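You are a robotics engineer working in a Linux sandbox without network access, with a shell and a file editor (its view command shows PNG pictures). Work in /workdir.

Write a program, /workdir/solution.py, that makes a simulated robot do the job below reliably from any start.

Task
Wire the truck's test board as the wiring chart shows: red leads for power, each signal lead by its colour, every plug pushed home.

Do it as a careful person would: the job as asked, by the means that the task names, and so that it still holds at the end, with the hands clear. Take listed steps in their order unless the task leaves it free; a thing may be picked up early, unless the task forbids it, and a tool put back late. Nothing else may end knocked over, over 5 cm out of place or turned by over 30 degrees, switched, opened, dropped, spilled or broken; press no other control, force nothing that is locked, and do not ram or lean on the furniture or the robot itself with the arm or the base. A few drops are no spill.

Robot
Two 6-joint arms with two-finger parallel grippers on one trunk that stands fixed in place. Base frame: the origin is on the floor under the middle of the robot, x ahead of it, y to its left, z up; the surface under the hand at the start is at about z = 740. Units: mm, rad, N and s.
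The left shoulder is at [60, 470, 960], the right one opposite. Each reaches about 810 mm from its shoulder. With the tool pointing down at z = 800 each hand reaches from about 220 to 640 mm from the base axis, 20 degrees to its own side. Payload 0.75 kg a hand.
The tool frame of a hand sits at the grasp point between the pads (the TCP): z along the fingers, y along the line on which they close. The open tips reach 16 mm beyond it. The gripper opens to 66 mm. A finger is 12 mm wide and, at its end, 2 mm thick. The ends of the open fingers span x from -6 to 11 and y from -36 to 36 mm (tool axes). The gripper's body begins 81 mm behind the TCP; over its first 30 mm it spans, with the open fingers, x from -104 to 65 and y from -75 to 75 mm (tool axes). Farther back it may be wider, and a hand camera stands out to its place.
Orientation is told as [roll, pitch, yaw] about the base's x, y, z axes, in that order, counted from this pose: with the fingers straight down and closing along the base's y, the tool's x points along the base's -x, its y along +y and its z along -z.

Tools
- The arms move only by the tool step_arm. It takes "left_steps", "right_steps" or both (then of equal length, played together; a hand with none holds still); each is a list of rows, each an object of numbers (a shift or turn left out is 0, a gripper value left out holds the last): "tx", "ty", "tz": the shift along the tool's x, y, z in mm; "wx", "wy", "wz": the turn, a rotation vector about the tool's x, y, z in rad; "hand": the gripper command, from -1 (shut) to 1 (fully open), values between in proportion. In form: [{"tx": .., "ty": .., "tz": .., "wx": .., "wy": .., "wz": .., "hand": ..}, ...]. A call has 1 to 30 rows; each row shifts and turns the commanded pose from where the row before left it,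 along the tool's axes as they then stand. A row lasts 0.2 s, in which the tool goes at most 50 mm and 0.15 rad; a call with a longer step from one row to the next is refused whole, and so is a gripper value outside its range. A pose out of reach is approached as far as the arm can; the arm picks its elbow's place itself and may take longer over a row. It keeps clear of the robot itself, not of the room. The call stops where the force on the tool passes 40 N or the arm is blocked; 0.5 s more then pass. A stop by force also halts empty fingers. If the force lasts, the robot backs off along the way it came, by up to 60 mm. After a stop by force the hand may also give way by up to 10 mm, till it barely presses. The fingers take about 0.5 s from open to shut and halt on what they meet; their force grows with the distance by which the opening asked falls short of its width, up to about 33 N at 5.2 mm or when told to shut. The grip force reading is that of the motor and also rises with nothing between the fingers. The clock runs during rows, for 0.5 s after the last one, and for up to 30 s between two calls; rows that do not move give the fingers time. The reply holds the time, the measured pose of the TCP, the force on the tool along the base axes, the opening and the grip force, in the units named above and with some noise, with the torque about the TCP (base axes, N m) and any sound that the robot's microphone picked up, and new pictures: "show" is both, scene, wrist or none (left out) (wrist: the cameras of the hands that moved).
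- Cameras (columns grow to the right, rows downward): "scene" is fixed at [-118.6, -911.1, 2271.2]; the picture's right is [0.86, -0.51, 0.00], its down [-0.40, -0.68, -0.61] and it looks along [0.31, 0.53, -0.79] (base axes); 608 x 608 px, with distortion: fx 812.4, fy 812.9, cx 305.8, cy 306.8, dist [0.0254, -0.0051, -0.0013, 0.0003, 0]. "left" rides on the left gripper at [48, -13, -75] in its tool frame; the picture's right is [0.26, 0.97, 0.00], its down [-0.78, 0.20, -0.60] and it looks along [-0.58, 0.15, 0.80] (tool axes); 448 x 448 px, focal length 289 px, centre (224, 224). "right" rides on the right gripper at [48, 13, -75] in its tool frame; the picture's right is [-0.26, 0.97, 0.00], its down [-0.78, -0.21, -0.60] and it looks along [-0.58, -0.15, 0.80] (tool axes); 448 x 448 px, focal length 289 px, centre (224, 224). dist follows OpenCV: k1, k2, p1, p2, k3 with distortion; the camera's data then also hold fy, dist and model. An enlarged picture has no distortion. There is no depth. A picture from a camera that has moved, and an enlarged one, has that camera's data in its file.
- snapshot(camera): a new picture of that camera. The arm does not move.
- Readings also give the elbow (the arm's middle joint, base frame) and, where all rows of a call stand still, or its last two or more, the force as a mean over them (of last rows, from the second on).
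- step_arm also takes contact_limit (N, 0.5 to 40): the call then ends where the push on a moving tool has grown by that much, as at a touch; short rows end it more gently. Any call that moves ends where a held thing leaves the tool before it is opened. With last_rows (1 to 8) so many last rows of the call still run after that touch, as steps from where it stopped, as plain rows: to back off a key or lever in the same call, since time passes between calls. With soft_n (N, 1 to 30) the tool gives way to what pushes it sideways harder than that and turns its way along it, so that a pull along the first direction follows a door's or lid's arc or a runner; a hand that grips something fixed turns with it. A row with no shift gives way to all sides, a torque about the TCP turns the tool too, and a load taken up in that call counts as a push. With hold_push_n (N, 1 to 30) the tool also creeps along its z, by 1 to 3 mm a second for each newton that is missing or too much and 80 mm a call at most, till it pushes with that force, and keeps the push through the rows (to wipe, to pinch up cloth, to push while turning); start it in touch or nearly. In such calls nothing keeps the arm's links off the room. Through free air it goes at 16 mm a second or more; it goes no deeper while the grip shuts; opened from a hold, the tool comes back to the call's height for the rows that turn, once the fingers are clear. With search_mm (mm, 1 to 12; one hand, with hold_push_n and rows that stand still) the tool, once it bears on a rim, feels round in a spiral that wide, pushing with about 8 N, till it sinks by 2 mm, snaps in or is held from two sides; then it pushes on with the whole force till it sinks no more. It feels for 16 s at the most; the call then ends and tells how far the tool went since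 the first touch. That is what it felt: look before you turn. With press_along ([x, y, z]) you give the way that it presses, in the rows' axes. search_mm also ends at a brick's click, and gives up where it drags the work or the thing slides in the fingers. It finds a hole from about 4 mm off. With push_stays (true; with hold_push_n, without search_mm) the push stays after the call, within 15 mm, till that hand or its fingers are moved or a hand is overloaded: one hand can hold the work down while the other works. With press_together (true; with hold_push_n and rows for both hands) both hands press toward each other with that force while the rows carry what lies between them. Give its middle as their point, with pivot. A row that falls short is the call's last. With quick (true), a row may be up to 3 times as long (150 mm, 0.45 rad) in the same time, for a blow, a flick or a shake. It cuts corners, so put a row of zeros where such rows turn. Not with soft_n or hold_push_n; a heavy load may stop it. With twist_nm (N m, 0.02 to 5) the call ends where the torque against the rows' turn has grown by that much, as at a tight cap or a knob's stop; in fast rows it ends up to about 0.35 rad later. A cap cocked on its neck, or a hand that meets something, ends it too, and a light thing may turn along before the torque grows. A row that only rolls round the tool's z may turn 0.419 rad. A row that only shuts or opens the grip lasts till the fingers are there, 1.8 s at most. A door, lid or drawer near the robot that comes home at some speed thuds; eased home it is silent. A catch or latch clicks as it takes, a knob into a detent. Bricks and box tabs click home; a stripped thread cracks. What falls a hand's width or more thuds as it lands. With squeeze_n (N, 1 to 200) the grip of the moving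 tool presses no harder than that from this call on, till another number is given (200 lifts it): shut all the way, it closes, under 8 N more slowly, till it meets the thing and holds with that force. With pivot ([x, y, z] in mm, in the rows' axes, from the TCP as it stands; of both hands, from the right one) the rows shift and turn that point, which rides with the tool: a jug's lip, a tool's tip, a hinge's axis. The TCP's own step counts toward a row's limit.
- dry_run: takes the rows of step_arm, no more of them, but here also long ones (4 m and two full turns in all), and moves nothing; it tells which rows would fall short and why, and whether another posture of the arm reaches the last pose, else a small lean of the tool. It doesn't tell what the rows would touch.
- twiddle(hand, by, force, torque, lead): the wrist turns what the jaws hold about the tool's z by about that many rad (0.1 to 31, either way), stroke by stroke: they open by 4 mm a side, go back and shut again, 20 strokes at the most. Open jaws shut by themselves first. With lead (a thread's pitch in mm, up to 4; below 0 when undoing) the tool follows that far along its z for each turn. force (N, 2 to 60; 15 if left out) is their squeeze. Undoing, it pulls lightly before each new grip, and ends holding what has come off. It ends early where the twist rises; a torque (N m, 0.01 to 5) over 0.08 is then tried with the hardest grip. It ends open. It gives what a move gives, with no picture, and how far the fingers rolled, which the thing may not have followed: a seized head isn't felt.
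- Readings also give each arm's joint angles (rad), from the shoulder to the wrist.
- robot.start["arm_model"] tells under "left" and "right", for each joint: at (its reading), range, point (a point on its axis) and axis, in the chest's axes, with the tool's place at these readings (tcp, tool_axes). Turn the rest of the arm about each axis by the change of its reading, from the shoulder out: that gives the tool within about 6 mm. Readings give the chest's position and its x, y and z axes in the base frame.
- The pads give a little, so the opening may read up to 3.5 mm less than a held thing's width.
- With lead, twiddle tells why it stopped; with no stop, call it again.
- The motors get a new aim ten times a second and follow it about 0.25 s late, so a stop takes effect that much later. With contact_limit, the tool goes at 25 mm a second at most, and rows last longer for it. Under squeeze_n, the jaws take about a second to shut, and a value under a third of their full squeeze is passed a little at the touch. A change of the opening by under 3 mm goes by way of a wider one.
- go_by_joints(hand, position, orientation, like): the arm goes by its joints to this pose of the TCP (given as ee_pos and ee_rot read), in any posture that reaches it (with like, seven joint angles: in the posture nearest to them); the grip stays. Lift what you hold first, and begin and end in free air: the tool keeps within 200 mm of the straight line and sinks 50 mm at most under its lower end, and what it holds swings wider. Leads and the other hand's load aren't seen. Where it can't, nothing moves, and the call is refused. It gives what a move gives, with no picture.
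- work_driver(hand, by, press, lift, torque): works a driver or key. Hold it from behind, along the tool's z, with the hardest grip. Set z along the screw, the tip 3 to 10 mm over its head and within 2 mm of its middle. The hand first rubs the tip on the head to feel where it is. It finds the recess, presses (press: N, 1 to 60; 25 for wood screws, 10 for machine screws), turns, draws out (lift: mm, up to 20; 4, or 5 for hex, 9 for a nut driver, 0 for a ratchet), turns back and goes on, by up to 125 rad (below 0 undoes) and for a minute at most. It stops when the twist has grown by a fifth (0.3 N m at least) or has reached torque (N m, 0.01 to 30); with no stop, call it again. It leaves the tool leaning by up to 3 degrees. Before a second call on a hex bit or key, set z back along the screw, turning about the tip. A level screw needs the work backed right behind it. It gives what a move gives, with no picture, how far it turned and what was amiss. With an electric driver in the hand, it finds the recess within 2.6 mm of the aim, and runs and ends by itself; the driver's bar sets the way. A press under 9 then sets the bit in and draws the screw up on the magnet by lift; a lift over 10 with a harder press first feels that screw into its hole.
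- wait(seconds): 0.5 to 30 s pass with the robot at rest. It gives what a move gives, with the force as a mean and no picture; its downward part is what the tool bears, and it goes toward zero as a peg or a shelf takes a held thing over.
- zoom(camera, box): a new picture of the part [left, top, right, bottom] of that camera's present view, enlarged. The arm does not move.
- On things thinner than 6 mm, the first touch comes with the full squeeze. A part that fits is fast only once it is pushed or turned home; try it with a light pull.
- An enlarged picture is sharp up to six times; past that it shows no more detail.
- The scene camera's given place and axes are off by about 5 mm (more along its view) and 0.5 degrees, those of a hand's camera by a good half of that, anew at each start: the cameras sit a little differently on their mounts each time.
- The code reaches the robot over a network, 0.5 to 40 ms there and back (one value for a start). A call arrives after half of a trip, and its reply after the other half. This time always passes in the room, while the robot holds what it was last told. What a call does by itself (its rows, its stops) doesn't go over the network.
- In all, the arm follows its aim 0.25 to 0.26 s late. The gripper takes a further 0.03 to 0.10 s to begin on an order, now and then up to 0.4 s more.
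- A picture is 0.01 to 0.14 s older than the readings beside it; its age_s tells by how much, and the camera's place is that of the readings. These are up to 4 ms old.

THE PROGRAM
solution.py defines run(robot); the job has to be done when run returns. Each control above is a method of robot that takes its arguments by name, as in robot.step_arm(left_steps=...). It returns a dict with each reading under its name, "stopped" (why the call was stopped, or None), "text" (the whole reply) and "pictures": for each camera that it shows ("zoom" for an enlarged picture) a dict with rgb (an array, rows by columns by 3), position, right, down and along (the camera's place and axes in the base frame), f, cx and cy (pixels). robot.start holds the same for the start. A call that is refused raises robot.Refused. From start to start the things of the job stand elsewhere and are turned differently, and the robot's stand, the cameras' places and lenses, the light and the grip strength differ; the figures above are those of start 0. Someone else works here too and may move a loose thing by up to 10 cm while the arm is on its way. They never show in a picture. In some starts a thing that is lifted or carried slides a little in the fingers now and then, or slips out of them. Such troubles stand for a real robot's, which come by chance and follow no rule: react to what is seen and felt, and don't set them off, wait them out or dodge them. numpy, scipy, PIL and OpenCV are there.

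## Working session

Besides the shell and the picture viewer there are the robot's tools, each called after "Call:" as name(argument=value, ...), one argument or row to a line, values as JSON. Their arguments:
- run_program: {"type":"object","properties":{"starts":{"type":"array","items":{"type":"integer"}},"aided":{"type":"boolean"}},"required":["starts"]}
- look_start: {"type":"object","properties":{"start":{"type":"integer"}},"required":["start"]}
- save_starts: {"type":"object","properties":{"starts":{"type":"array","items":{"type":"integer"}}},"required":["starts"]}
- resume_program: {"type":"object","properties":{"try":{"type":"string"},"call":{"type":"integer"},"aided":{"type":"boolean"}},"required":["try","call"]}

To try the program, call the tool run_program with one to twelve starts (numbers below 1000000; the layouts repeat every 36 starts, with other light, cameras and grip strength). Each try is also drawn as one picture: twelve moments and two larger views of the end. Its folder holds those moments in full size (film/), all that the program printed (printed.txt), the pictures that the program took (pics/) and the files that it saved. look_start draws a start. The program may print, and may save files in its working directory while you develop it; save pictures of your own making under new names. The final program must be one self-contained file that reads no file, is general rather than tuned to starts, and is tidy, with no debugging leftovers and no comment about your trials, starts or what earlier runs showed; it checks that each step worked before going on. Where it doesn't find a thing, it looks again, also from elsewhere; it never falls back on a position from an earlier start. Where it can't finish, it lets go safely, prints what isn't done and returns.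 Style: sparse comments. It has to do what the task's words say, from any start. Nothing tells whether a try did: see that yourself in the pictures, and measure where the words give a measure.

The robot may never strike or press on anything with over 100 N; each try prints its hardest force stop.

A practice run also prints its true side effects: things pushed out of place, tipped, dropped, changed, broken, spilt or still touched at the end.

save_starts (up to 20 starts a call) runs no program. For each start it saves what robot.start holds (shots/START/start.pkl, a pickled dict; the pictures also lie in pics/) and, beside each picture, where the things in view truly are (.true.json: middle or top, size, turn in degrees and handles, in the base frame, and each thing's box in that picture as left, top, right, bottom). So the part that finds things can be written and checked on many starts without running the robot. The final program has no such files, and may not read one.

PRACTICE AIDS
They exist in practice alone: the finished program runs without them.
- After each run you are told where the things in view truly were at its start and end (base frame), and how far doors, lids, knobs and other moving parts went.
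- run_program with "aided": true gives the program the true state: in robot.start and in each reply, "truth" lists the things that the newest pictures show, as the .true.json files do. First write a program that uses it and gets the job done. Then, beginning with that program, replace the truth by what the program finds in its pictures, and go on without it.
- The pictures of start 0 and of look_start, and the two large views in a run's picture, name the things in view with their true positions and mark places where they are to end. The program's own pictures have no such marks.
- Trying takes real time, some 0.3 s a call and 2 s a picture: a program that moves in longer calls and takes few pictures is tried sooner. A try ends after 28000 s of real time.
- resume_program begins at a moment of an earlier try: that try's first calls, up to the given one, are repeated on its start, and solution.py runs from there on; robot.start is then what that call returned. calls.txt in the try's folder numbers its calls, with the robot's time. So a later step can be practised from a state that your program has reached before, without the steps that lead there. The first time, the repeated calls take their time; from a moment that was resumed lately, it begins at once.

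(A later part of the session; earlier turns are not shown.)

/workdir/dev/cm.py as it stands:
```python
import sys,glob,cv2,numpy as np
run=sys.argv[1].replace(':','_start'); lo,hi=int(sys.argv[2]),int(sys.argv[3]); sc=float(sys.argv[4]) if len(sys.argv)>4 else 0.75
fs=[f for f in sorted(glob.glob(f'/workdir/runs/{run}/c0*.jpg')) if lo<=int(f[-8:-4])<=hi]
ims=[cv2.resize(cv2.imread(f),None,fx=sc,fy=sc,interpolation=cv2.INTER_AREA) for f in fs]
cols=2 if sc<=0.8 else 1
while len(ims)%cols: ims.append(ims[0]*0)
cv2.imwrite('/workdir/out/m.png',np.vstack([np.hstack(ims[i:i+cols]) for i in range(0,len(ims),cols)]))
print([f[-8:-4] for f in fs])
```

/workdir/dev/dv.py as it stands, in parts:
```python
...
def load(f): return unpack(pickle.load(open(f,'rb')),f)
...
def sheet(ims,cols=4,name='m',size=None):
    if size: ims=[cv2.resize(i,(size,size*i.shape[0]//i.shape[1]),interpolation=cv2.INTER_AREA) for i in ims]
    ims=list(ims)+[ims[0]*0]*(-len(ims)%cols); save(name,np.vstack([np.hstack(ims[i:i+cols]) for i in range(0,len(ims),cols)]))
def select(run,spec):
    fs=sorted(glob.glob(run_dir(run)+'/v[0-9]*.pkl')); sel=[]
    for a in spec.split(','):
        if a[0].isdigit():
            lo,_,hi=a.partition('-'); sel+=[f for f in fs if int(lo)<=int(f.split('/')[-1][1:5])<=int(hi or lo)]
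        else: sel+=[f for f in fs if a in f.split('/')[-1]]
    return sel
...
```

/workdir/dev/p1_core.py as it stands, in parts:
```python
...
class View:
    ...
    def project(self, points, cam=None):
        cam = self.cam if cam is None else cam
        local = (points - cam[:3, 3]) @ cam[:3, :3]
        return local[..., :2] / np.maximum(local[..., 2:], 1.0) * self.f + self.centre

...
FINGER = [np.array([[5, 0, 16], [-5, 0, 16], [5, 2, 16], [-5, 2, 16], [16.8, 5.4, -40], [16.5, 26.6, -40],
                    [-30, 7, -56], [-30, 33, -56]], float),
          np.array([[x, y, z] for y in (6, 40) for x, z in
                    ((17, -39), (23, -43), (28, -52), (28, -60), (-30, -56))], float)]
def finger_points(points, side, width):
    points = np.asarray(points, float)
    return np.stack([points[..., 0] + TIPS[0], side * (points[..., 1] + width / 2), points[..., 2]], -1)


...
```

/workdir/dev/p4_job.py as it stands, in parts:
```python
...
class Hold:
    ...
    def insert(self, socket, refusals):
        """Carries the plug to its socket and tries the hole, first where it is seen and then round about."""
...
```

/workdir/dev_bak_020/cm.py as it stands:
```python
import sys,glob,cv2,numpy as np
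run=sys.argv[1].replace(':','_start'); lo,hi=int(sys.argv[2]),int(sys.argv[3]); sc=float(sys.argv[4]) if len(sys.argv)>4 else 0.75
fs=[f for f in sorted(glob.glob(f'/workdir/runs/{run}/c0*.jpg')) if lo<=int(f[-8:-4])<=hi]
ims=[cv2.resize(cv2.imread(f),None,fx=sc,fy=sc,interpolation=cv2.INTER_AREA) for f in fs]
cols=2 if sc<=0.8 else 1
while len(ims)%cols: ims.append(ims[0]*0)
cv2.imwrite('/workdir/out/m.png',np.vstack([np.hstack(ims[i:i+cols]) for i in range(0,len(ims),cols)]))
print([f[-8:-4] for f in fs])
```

View /workdir/out/m.png

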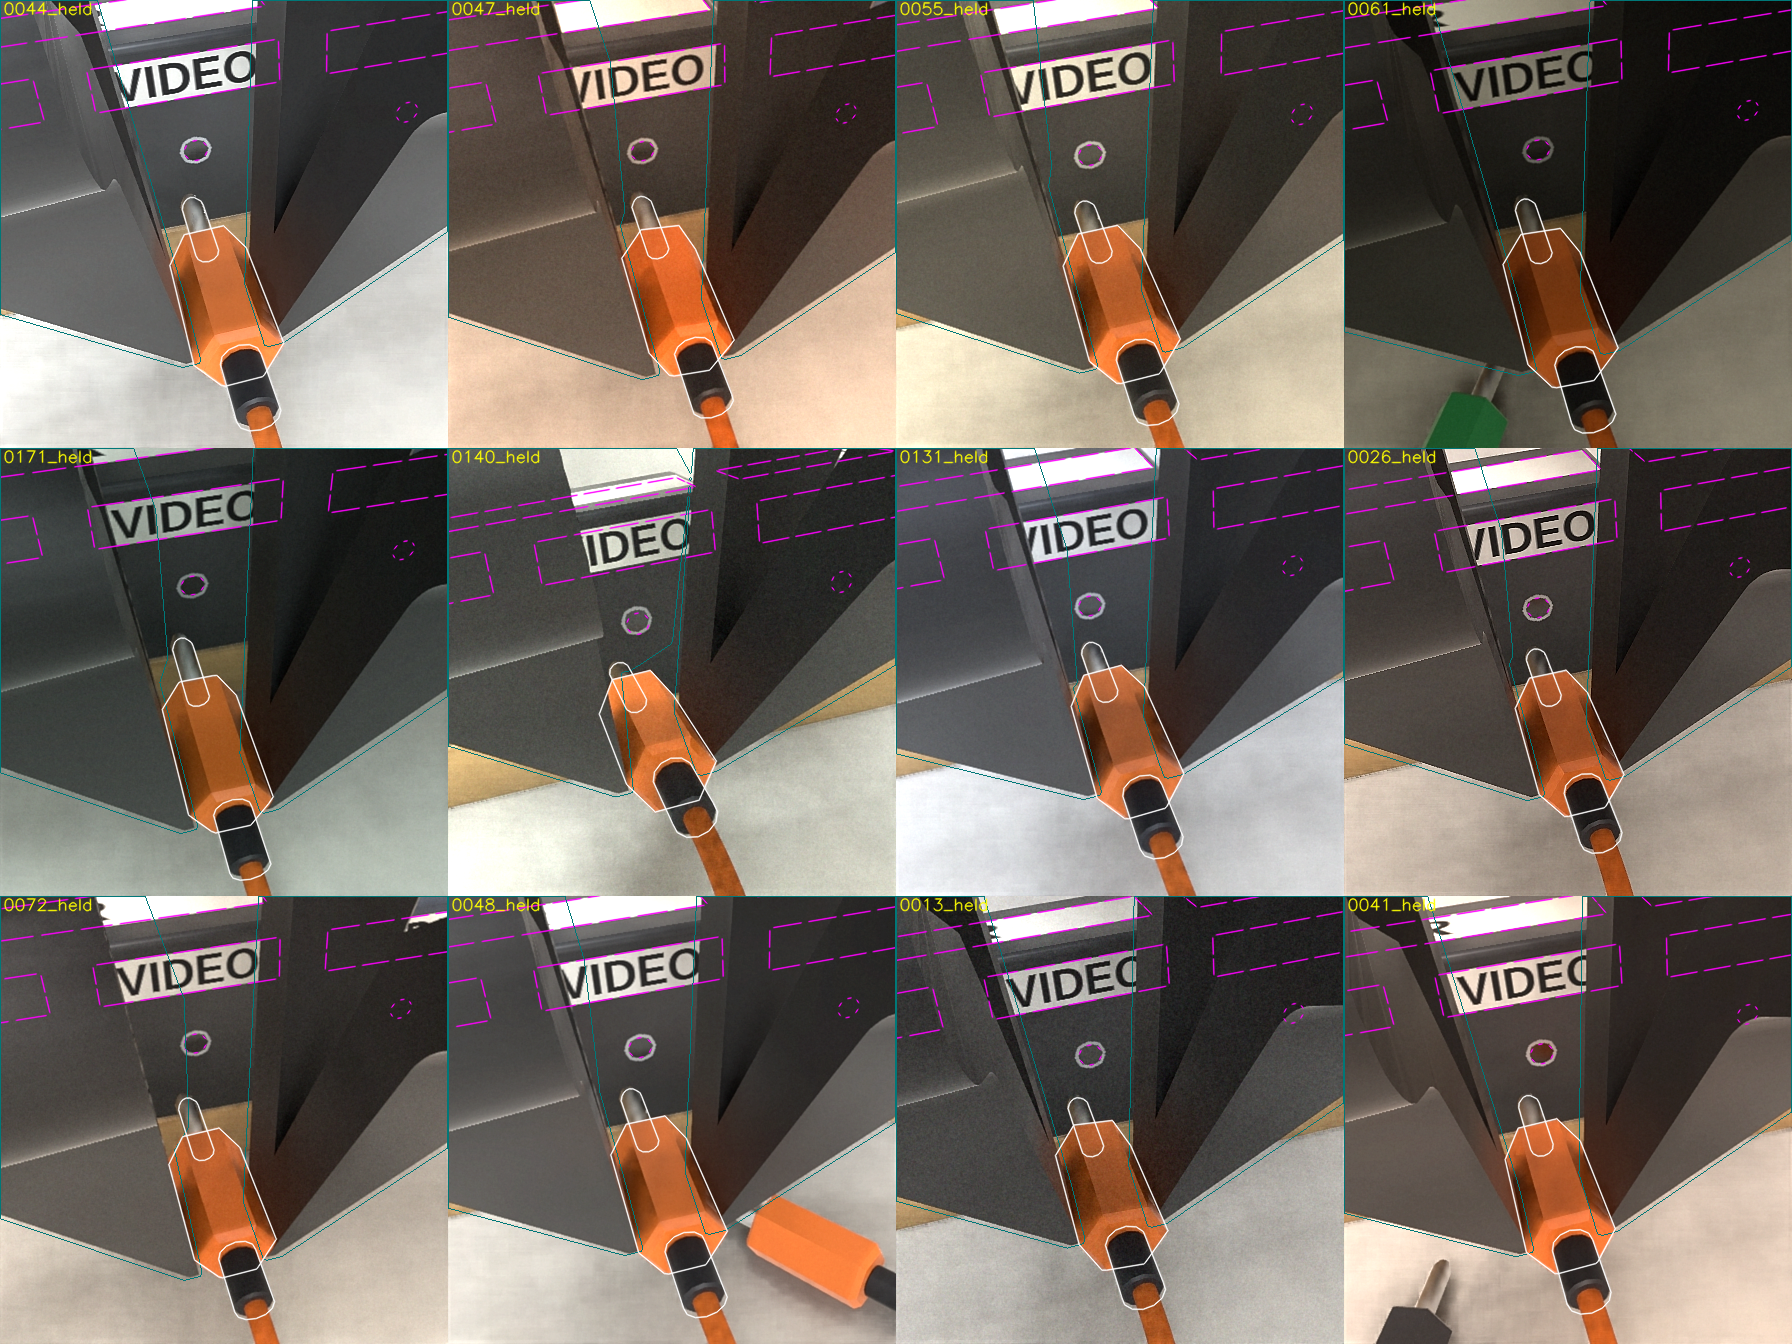

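```bash
cd /workdir; cat > dev/w4.py <<'E'
import sys; sys.path.insert(0,'/workdir/dev')
from dv import *
ims=[]
for s,n in ((5,140),(5,138),(8,72),(4,171),(1,47),(7,26)):
    v=load(select('22:%d'%s,str(n))[0]); im=np.clip(v.rgb*2,0,255).astype(np.uint8)
    for yy,c in ((7,(255,0,0)),(8,(0,255,0)),(9,(0,255,255))):
        solid=np.array([[x, y, z] for y in (yy, 40) for x, z in ((17, -39), (23, -43), (28, -52), (28, -60), (-30, -56))], float)
        P=finger_points(solid,1,v.width); cv2.polylines(im,[cv2.convexHull(np.round(v.project(P,v.mount)).astype(np.int32))],True,c,1)
    P=finger_points(FINGER[0],1,v.width); cv2.polylines(im,[cv2.convexHull(np.round(v.project(P,v.mount)).astype(np.int32))],True,(255,255,0),1)
    ims.append(np.ascontiguousarray(im[::-1,::-1]))
sheet(ims,3)
E
python3 dev/w4.py
```

```text
(no output)
```

View /workdir/out/m.png

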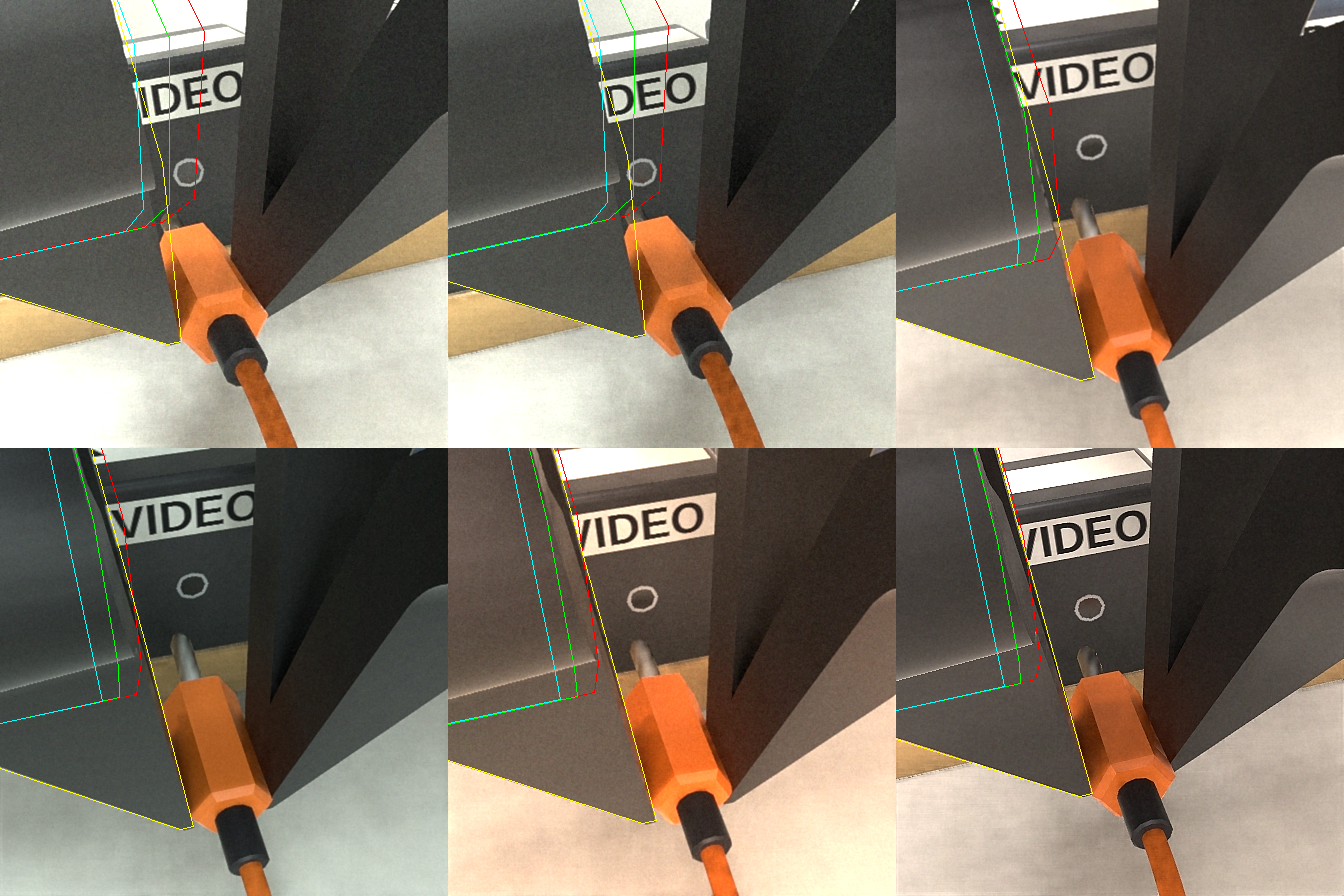

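```bash
cd /workdir; python3 dev/n.py 22:3 158 312 full | grep -v ' sight' | cut -c1-150 | awk '/held|front|PLAN|close|down|STOP|firm|push 9|push 15|HOME|pre/' | head -90; python3 dev/dv.py 22:3 30-39,47-48
```

```text
158 v29 PLAN yellow 4 [-80 126] -60 deg cost 0.3 left lean 20 [-0 -0 -0]
168 v31 close 0.56 [-78.4 121 -28 ] [9.8 11 -62.2]
169 v31 down [-0.2 -0.4 1 ] [-4 3.1 4 ]
171 v32 held 0.92 [7.8 0.2 11.8] [5.7 0.2 -3.1] [-0 -13.8 1.5] 14.8
177 v33 held 0.92 [7.8 0.3 11.8] [0.1 0.1 0 ] [-0.4 -0.6 0.3] 14.8
177 v33 front [-13.1 -6 -1.3] crowd inf
180 v33 pre [-2.7 -0.3 -0.4]
183 v33 push 9 [3.9 0.1 0.4] [-14.4 2.6 -2 ]
185 v33 push 15 [6.5 -0.1 0.3] [-26.9 5.5 -2.2]
191 v35 held 0.93 [7.9 0.2 11.9] [0 -0.1 0 ] [-0 0.1 -0.6] 14.8
191 v35 front [-12.5 -3.4 -1.4] crowd inf
194 v35 pre [-2.7 -1 0.7]
196 v35 pre [-2.3 0.7 0.4]
199 v35 push 9 [4.1 -0.1 0.4] [-14.1 2.7 -1.4]
201 v35 push 15 [6.5 -0.2 -0 ] [-29.9 5.3 0.4]
203 v35 STOP left stopped in row 2 (left hand): the force on the tool passed its limit at 40 N (the readings are from after the stop); the commanded p
208 v37 held 0.93 [7.9 0.2 11.8] [0 -0 -0.1] [-0.1 -0 -0.1] 14.8
208 v37 front [-13 -4.3 -0.9] crowd inf
210 v37 pre [-2 -0.7 1.7]
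213 v37 pre [-2.3 0.1 0.7]
216 v37 push 9 [4.3 0.1 0.5] [-16.1 3.9 -0.1]
218 v37 push 15 [6.6 -0.3 0.2] [-26.4 5.1 0.4]
221 v38 STOP left stopped in row 1 (left hand): the force on the tool passed its limit at 40 N (the readings are from after the stop); the commanded p
224 v39 held 0.92 [7.9 0.2 11.8] [-0 -0 0] [0.1 0 -0.1] 14.8
224 v39 front [-13.3 -4.4 -1.7] crowd inf
227 v39 pre [-1.9 -0.7 2.2]
230 v39 pre [-2.2 0.8 0.3]
233 v39 push 9 [0.4 -2.1 -1.1] [-17.2 1.8 0.3]
235 v39 push 15 [1.1 -2.9 -0.9] [-28.2 6.5 -0.6]
239 v41 held 0.92 [7.9 0.2 11.8] [0 0 -0.1] [0 0 -0] 14.8
239 v41 front [-11.7 -4.5 -0.5] crowd inf
242 v41 pre [-2.6 0.1 0.2]
244 v41 push 9 [3.5 -0.1 0.6] [-12.1 2.3 -3.8]
246 v41 push 15 [6.5 -0.3 0.5] [-27.2 4.7 -2.9]
253 v43 held 0.91 [8 0.2 11.6] [0.1 -0 -0.1] [0 0.9 -0 ] 14.8
253 v43 front [-11.8 -4.4 -0.5] crowd inf
256 v43 pre [-2.7 -0.5 0.2]
258 v43 push 9 [3.3 -0.1 -0 ] [-13.5 3.1 -1.8]
260 v43 push 15 [6.2 -0.4 -0.4] [-30.5 6 2.1]
262 v43 STOP left stopped in row 2 (left hand): the force on the tool passed its limit at 40 N (the readings are from after the stop); the commanded p
278 v46 PLAN yellow 4 [-80 126] -60 deg cost 0.7 left lean 15 [-0 -0 -0]
288 v48 close 0.96 [-80.4 126.5 -27.8] [0.2 -0.1 -64 ]
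289 v48 down [1.5 0.5 1 ] [-3.3 4.2 5.1]
291 v49 held 0.92 [1.5 0.1 13.7] [0.8 0.1 -1 ] [-0.8 0.1 0.5] 14.8
297 v50 held 0.93 [1.7 0 13.3] [0.2 -0.1 -0.4] [0.2 -0.1 0.3] 14.8
297 v50 front [-12.9 -6 -0.8] crowd 0.0
300 v50 pre [-2.4 -0.9 -0.1]
303 v50 pre [-3.4 0.2 -0.3]
306 v50 push 9 [3.5 -0.3 0.3] [-13.2 2.7 -1 ]
307 v50 firm [8.1 -0.2 0.1] [-24.7 5.2 -0.9] [0.9 -0.1 -0.9] bias [0 -0 0.2]
310 v51 HOME 4
```

View /workdir/out/m.png

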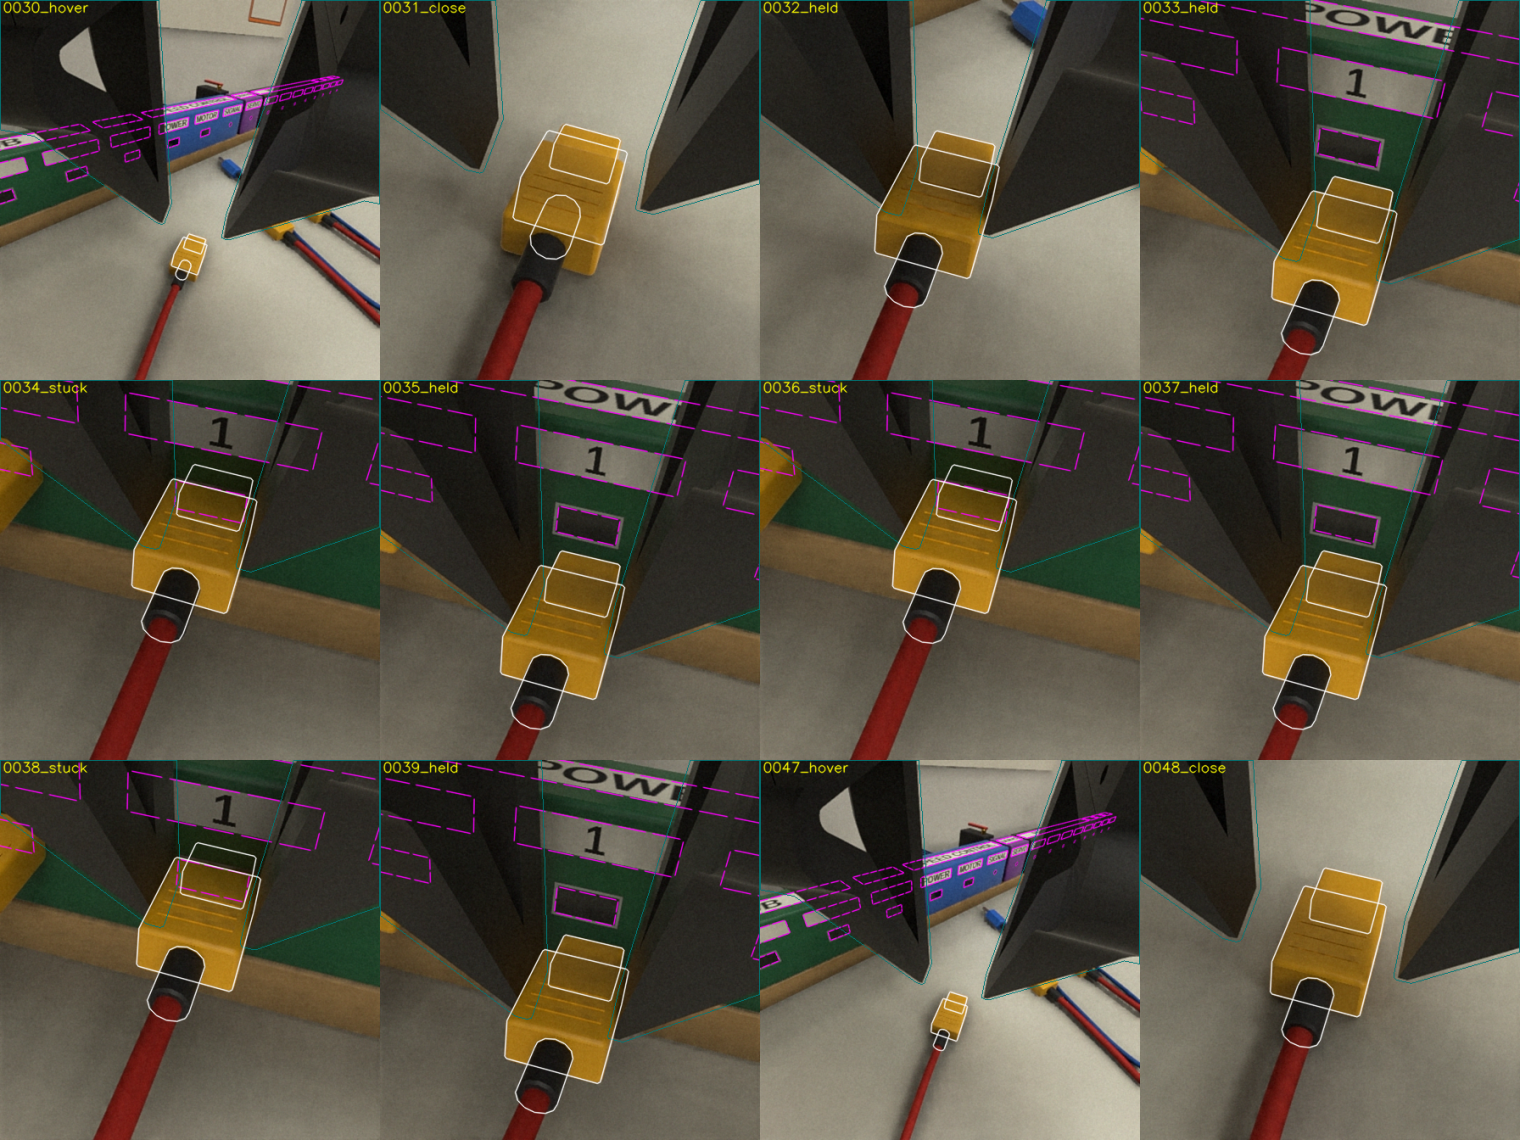

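```bash
cd /workdir; python3 dev/n.py 22:11 362 400 full | grep -v ' sight' | cut -c1-150 | head -12;  python3 dev/n.py 22:11 486 730 full | grep -v ' sight' | cut -c1-150 | awk '/held|front|PLAN|close|down|STOP.*force|firm|push 9|push 15|HOME|pop/' | head -70; python3 dev/cm.py 022:11 75 148
```

```text
== 022_start11
364 v66 survey 254 2
364 v67 leads yel(-187,372|17|1.3/16,1.3/3) yel(-108,446|10|1.4/5,1.5/0) yel(-165,219|12|1.5/0) gre(-133,-119|14|1.5/0,1.5/3) blu(-59,-83|15|1.4/0,1.4
364 v67 goal yellow 4 -199.9 [] trouble 0.0
364 v67 PLAN yellow 4 [-164 196] -90 deg cost 0.0 left lean 25 [-0 -0 -0]
371 v68 hover [-162.2 197.2 -29.9] [2 -0 -85.1]
373 v69 close 0.94 [-162.6 197.7 -29.5] [0.3 -0.2 -85.4]
375 v69 down [0.1 0.9 0.4] [-1.2 3.5 5 ]
376 v69 STOP left stopped in row 1 (left hand): the force on the tool passed its limit at 40 N (the readings are from after the stop); the commanded p
376 v69 BAD GRIP 19.9
378 v70 down [-1.1 1.2 -2.8] [0.9 -0.8 -1.6]
380 v71 held 0.91 [1 -0 15.2] [0.2 -0 -0.9] [-0.1 0.4 -1 ] 15.0
488 v88 PLAN yellow 5 [-38 304] -10 deg cost 0.8 left lean 15 [-0 -0 -0]
497 v90 close 0.83 [-36.1 290.9 -31 ] [-1 -1.6 -8.8]
499 v90 down [-0.4 -4.4 5.7] [-12 2.7 14.5]
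500 v90 STOP left stopped in row 1 (left hand): the force on the tool passed its limit at 40 N (the readings are from after the stop); the commanded p
501 v91 held 0.05 [1.4 -1 22 ] [-0.8 -1 1.6] [4.1 -6.2 -3 ] 15.0
506 v92 held 0.00 [2.2 0 20.4] [-0 0 0] [-0 -0 -0] 15.0
509 v93 held 0.00 [2.2 0 20.4] [0 0 0] [0 -0 0] 15.0
514 v94 held 0.00 [2.2 0 20.4] [0 0 0] [0 0 0] 15.0
514 v94 front [-12.4 -6.7 -1.5] crowd 0.0
523 v96 held 0.00 [2.2 0 20.4] [-0 0 0] [-0 0 -0] 15.0
523 v96 front [-13.2 -5.1 -0.7] crowd 0.0
532 v98 held 0.15 [0.1 -0 18.9] [-2.1 -0 -1.5] [-0.1 -4.6 0 ] 15.0
532 v98 front [-13 -4.9 0.2] crowd 0.0
547 v100 held 0.51 [-5.8 -0 13.5] [-8 -0 -6.9] [-2.7 28.1 -0.2] 15.0
547 v100 front [-9.2 -4.8 0.3] crowd 0.0
560 v102 held 0.10 [-6.7 -0.1 12.8] [-1 -0 -0.7] [-1.7 -1.6 1.6] 15.0
560 v102 front [-14.5 -6.3 -4.9] crowd 0.0
569 v104 held 0.10 [-6.8 -0.1 12.8] [-1 -0 -0.7] [-1.6 -1.6 1.5] 15.0
569 v104 front [-13.9 -4.9 -5.1] crowd 0.0
588 v107 PLAN shift yellow [-188.2 371.7] for yellow 5 1 ('left', 154) to [-80 440 0]
602 v109 PLAN shift yellow [-202.1 403 ] for yellow 5 1 ('left', 144) to [-230 280 0.9]
615 v110 down [-0.6 -0.5 37.6] [0 0.4 1.8]
622 v112 PLAN yellow 5 [-34 302] -10 deg cost 1.4 left lean 20 [-0 -0 -0]
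631 v114 close 0.76 [-34.8 302.9 -28 ] [-0.8 -0.6 -8.2]
633 v114 down [-1.4 -2.4 0.8] [-4.7 1.5 4.7]
635 v115 held 0.71 [1.4 -0.3 12.8] [0.7 -0.3 -2.2] [-0.4 1.8 1.5] 15.0
637 v115 HEARD pop
637 v115 STOP left stopped in row 4 (left hand): the force on the tool passed its limit at 40 N (the readings are from after the stop); the commanded 
669 v123 PLAN yellow 2 [-14 294] -30 deg cost 12.9 left lean 30 [-0 -0 -0]
678 v125 close 0.94 [-17.2 295.5 -26.3] [2.2 6.6 -34.6]
680 v125 down [0.6 0.4 0.2] [-1.6 0.6 2.3]
682 v126 held 0.90 [1.8 -0.1 14.2] [-0.1 -0.1 -0.8] [-0.2 -1 0.4] 15.0
688 v127 held 0.90 [1.9 -0.1 14.2] [0.1 -0 0 ] [-0 0.1 0.3] 15.0
688 v127 front [-12.1 -6 -2.8] crowd 0.0
694 v127 push 9 [5.3 -0.5 -0 ] [-15.9 2.7 -0.9]
696 v127 firm [10.8 -0.5 0.4] [-23 3.1 4.9] [0.3 -0.2 0 ] bias [0 -0.6 0.4]
699 v128 HOME 2
702 v130 PLAN move yellow [-90 305.7] (array([-70., 180]), np.float64(-0.3))
712 v132 close 0.78 [-67.9 301 -28.3] [0.4 -0.2 -13.4]
713 v132 down [-0.7 -0.1 0.1] [-3.8 1.8 4 ]
715 v133 held 0.71 [-0.7 -0.5 12 ] [-0.2 -0.5 -2 ] [-2 0.1 2.9] 15.0
722 v133 HEARD pop
['0075', '0078', '0081', '0088', '0107', '0109', '0112', '0123', '0130', '0141', '0148']
```

View /workdir/out/m.png

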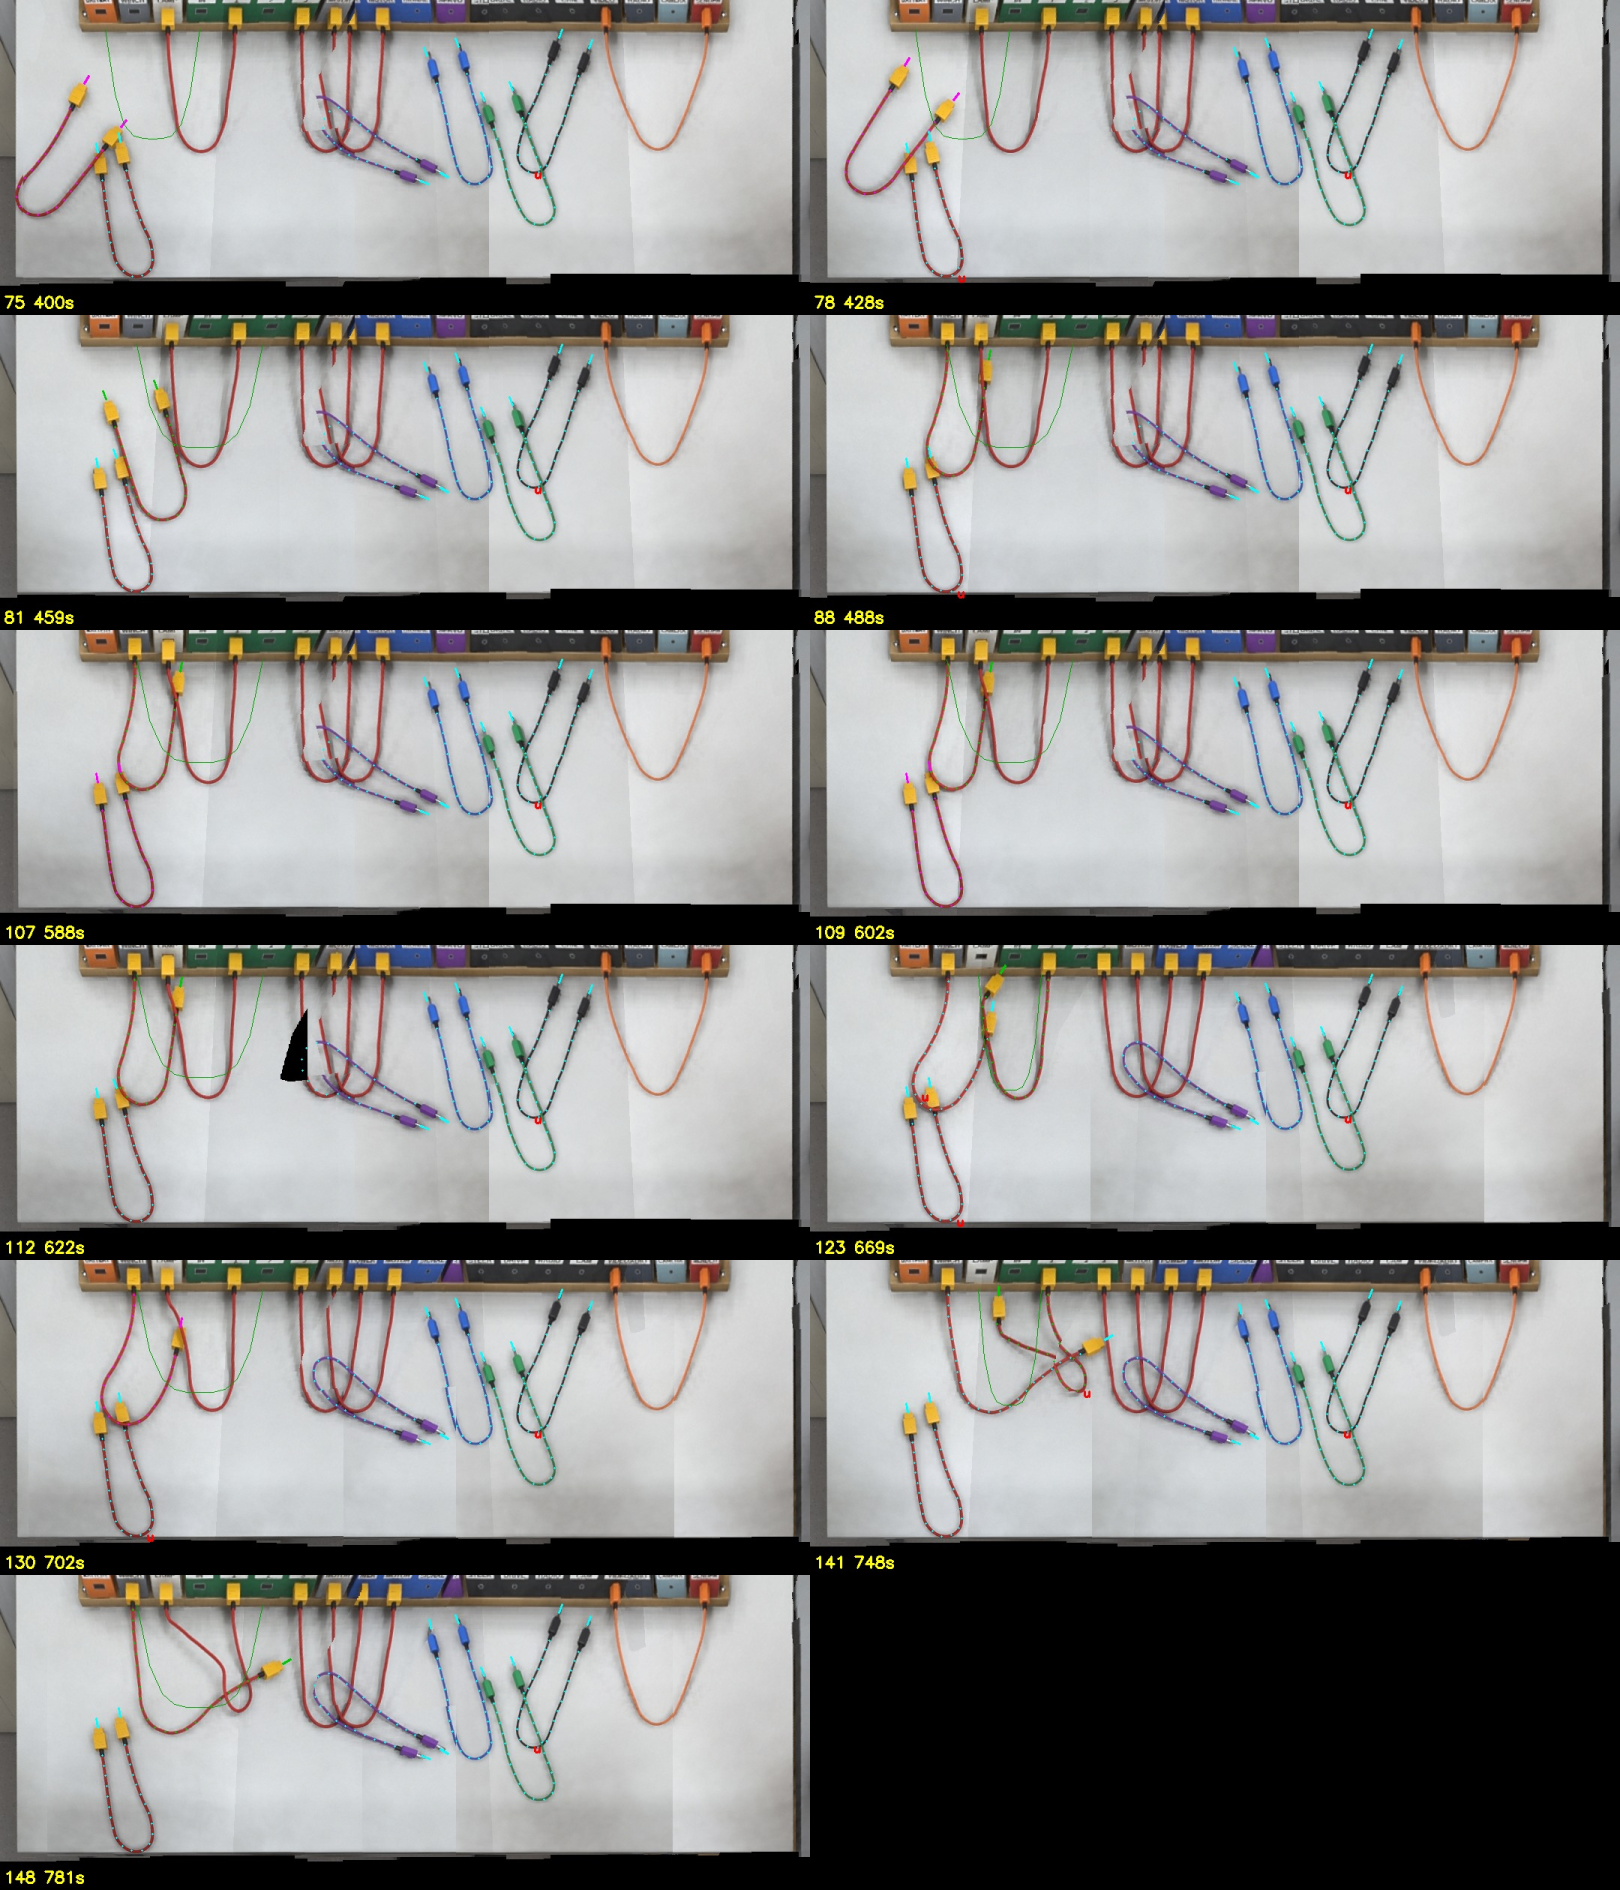

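```bash
cd /workdir; f() { python3 dev/n.py $1 $2 $3 full | grep -v ' sight' | cut -c1-130; }; f 22:4 1210 1232 | grep -v 'seat [^4]'; f 22:5 68 94 | grep -v seat; f 22:7 611 715 | grep -v ' seat\| pre \|push 5\|push 12'; python3 dev/dv.py 22:4 219-222 22:5 13-16 22:7 110-111,113-120
```

```text
== 022_start4
1215 v218 seat 4 0.28 [-1.2 0.6 -0.1 1.9 0.9 21.3]
1215 v218 CREPT 4 True
1215 v218 PLAN push 4
1219 v219 hover [-12.2 232 0.1] [29.9 -11.2 23 ]
1221 v220 close 0.16 [-12.3 231.9 0 ] [44.1 -9.3 22.5]
1223 v220 down [-1.5 -3.3 1.8] [-7.1 0.9 5.9]
1224 v220 BAD GRIP 0.0
1225 v221 HEARD pop
1226 v221 down [-0.6 0.2 -3.3] [0.8 -0.7 -2 ]
1227 v221 BAD GRIP 0.0
1231 v222 PLAN push 18
== 022_start5
70 v11 survey 100 2
70 v12 leads yel(-41,85|24|1.4/2) yel(-54,170|21|1.5/0,1.4/0) yel(-49,426|18|1.4/0,1.5/0) yel(-154,13|16|0.9/23,1.5/0) yel(-125,25
70 v12 goal yellow 6 -197.4 [] trouble 2.3
70 v12 PLAN yellow 6 [-22 78] -20 deg cost 0.2 left lean 25 [-0 -0 -0]
77 v13 hover [-22.4 79.4 -28.9] [0.9 -1.1 -18.8]
79 v14 close 0.78 [-21.8 79.5 -28.7] [1.9 -1.6 -18.1]
81 v14 down [-5.6 -9.7 9.1] [-24.8 11.3 21.5]
82 v14 HEARD pop
82 v14 BAD GRIP 0.0
85 v15 down [-9.2 -14.4 -2 ] [-1.7 -2.9 -0.5]
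86 v15 BAD GRIP 0.0
93 v17 EMPTY 8
== 022_start7
613 v108 survey -185 2
613 v109 leads yel(-263,64|32|1.5/0,1.5/0) gre(-180,-140|13|1.5/3,1.5/0) blu(-50,-204|1310|1.4/2) pur(-111,-423|11|1.5/0,1.5/0) bl
613 v109 goal blue 17 -189.8 [] trouble 9.6
613 v109 PLAN blue 17 [-70 -208] -170 deg cost 7.4 right lean 5 [0 0 0]
623 v110 hover [-71.1 -206.7 -26.8] [4.8 -6.5 11.7]
630 v111 survey -250 2
630 v112 leads yel(-263,64|32|1.5/0,1.5/0) gre(-180,-140|15|1.5/3,1.5/0) blu(-79,-272|508|1.4/3) pur(-112,-476|14|1.5/0,1.5/0) bla
630 v112 goal blue 17 -190.2 [] trouble 9.6
630 v112 PLAN blue 17 [-68 -208] 10 deg cost 0.1 right lean 15 [0 0 0]
636 v113 hover [-71.2 -208.5 -27 ] [-1.3 3.9 11.7]
638 v114 close 0.93 [-70.9 -208.3 -26.6] [-1 3.1 11.7]
640 v114 down [-1.7 1.4 2.3] [-3.8 -2.1 5.5]
641 v114 BAD GRIP 11.4
644 v115 down [-0.3 -0.4 -1.1] [0.8 1.2 -1.2]
646 v116 held 0.80 [0.6 0.6 16.4] [-1.5 0.6 1.1] [-4.9 0.1 1.4] 9.5
650 v117 held 0.73 [0.9 0.5 16.2] [0.3 -0.1 -0.2] [2.3 -0.6 -1.1] 9.4
650 v117 front [-14.2 4.1 -1.1] crowd 0.0
654 v117 try 0 [-0.6 0.6 -1.5] [-4.5 -1.8 1.2]
656 v117 push 9 [1.6 1.5 -0.5] [-17.9 -2 3.2]
660 v119 held 0.79 [2.3 0.4 18.1] [1.3 -0.2 1.9] [4 7.4 -1.3] 9.4
660 v119 front [-13.2 4.3 -5.9] crowd 0.0
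664 v119 try 0 [0.7 -0.3 -0.9] [-4.1 -1 2.2]
666 v119 push 9 [8.5 1.3 4.1] [-15.4 -2 1.9]
668 v119 push 15 [18.4 1.9 5.2] [-19.2 -1.6 -3 ]
670 v120 STOP right stopped in row 5 (right hand): the held thing left the tool; the commanded pose is now the measured one [] [0.
672 v120 DROPPED 0.0
672 v120 ODD
678 v121 survey -249 2
678 v122 leads yel(-263,64|32|1.5/0,1.5/0) gre(-166,-102|15|1.5/0,1.5/3) blu1(-29,-228|44|) pur(-112,-477|10|1.5/0,1.5/0) bla(-43,
678 v122 goal blue 17 -174.6 ['blue'] trouble inf
678 v122 PLAN unplug blue [-29.1 -227.7] None
685 v123 hover [-10.1 -189.1 0.5] [-2 -0.4 0.4]
687 v124 close 0.92 [-10.7 -189 0.6] [-1 1.4 0.1]
688 v124 down [0.5 1.3 0.6] [-2 -1.7 1.6]
691 v124 HEARD pop
691 v125 held 0.86 [4 0.1 11.9] [0.6 0.1 -0.7] [0 1.7 0.8] 10.7
703 v126 CREPT 17 False
713 v129 PLAN push 17
```

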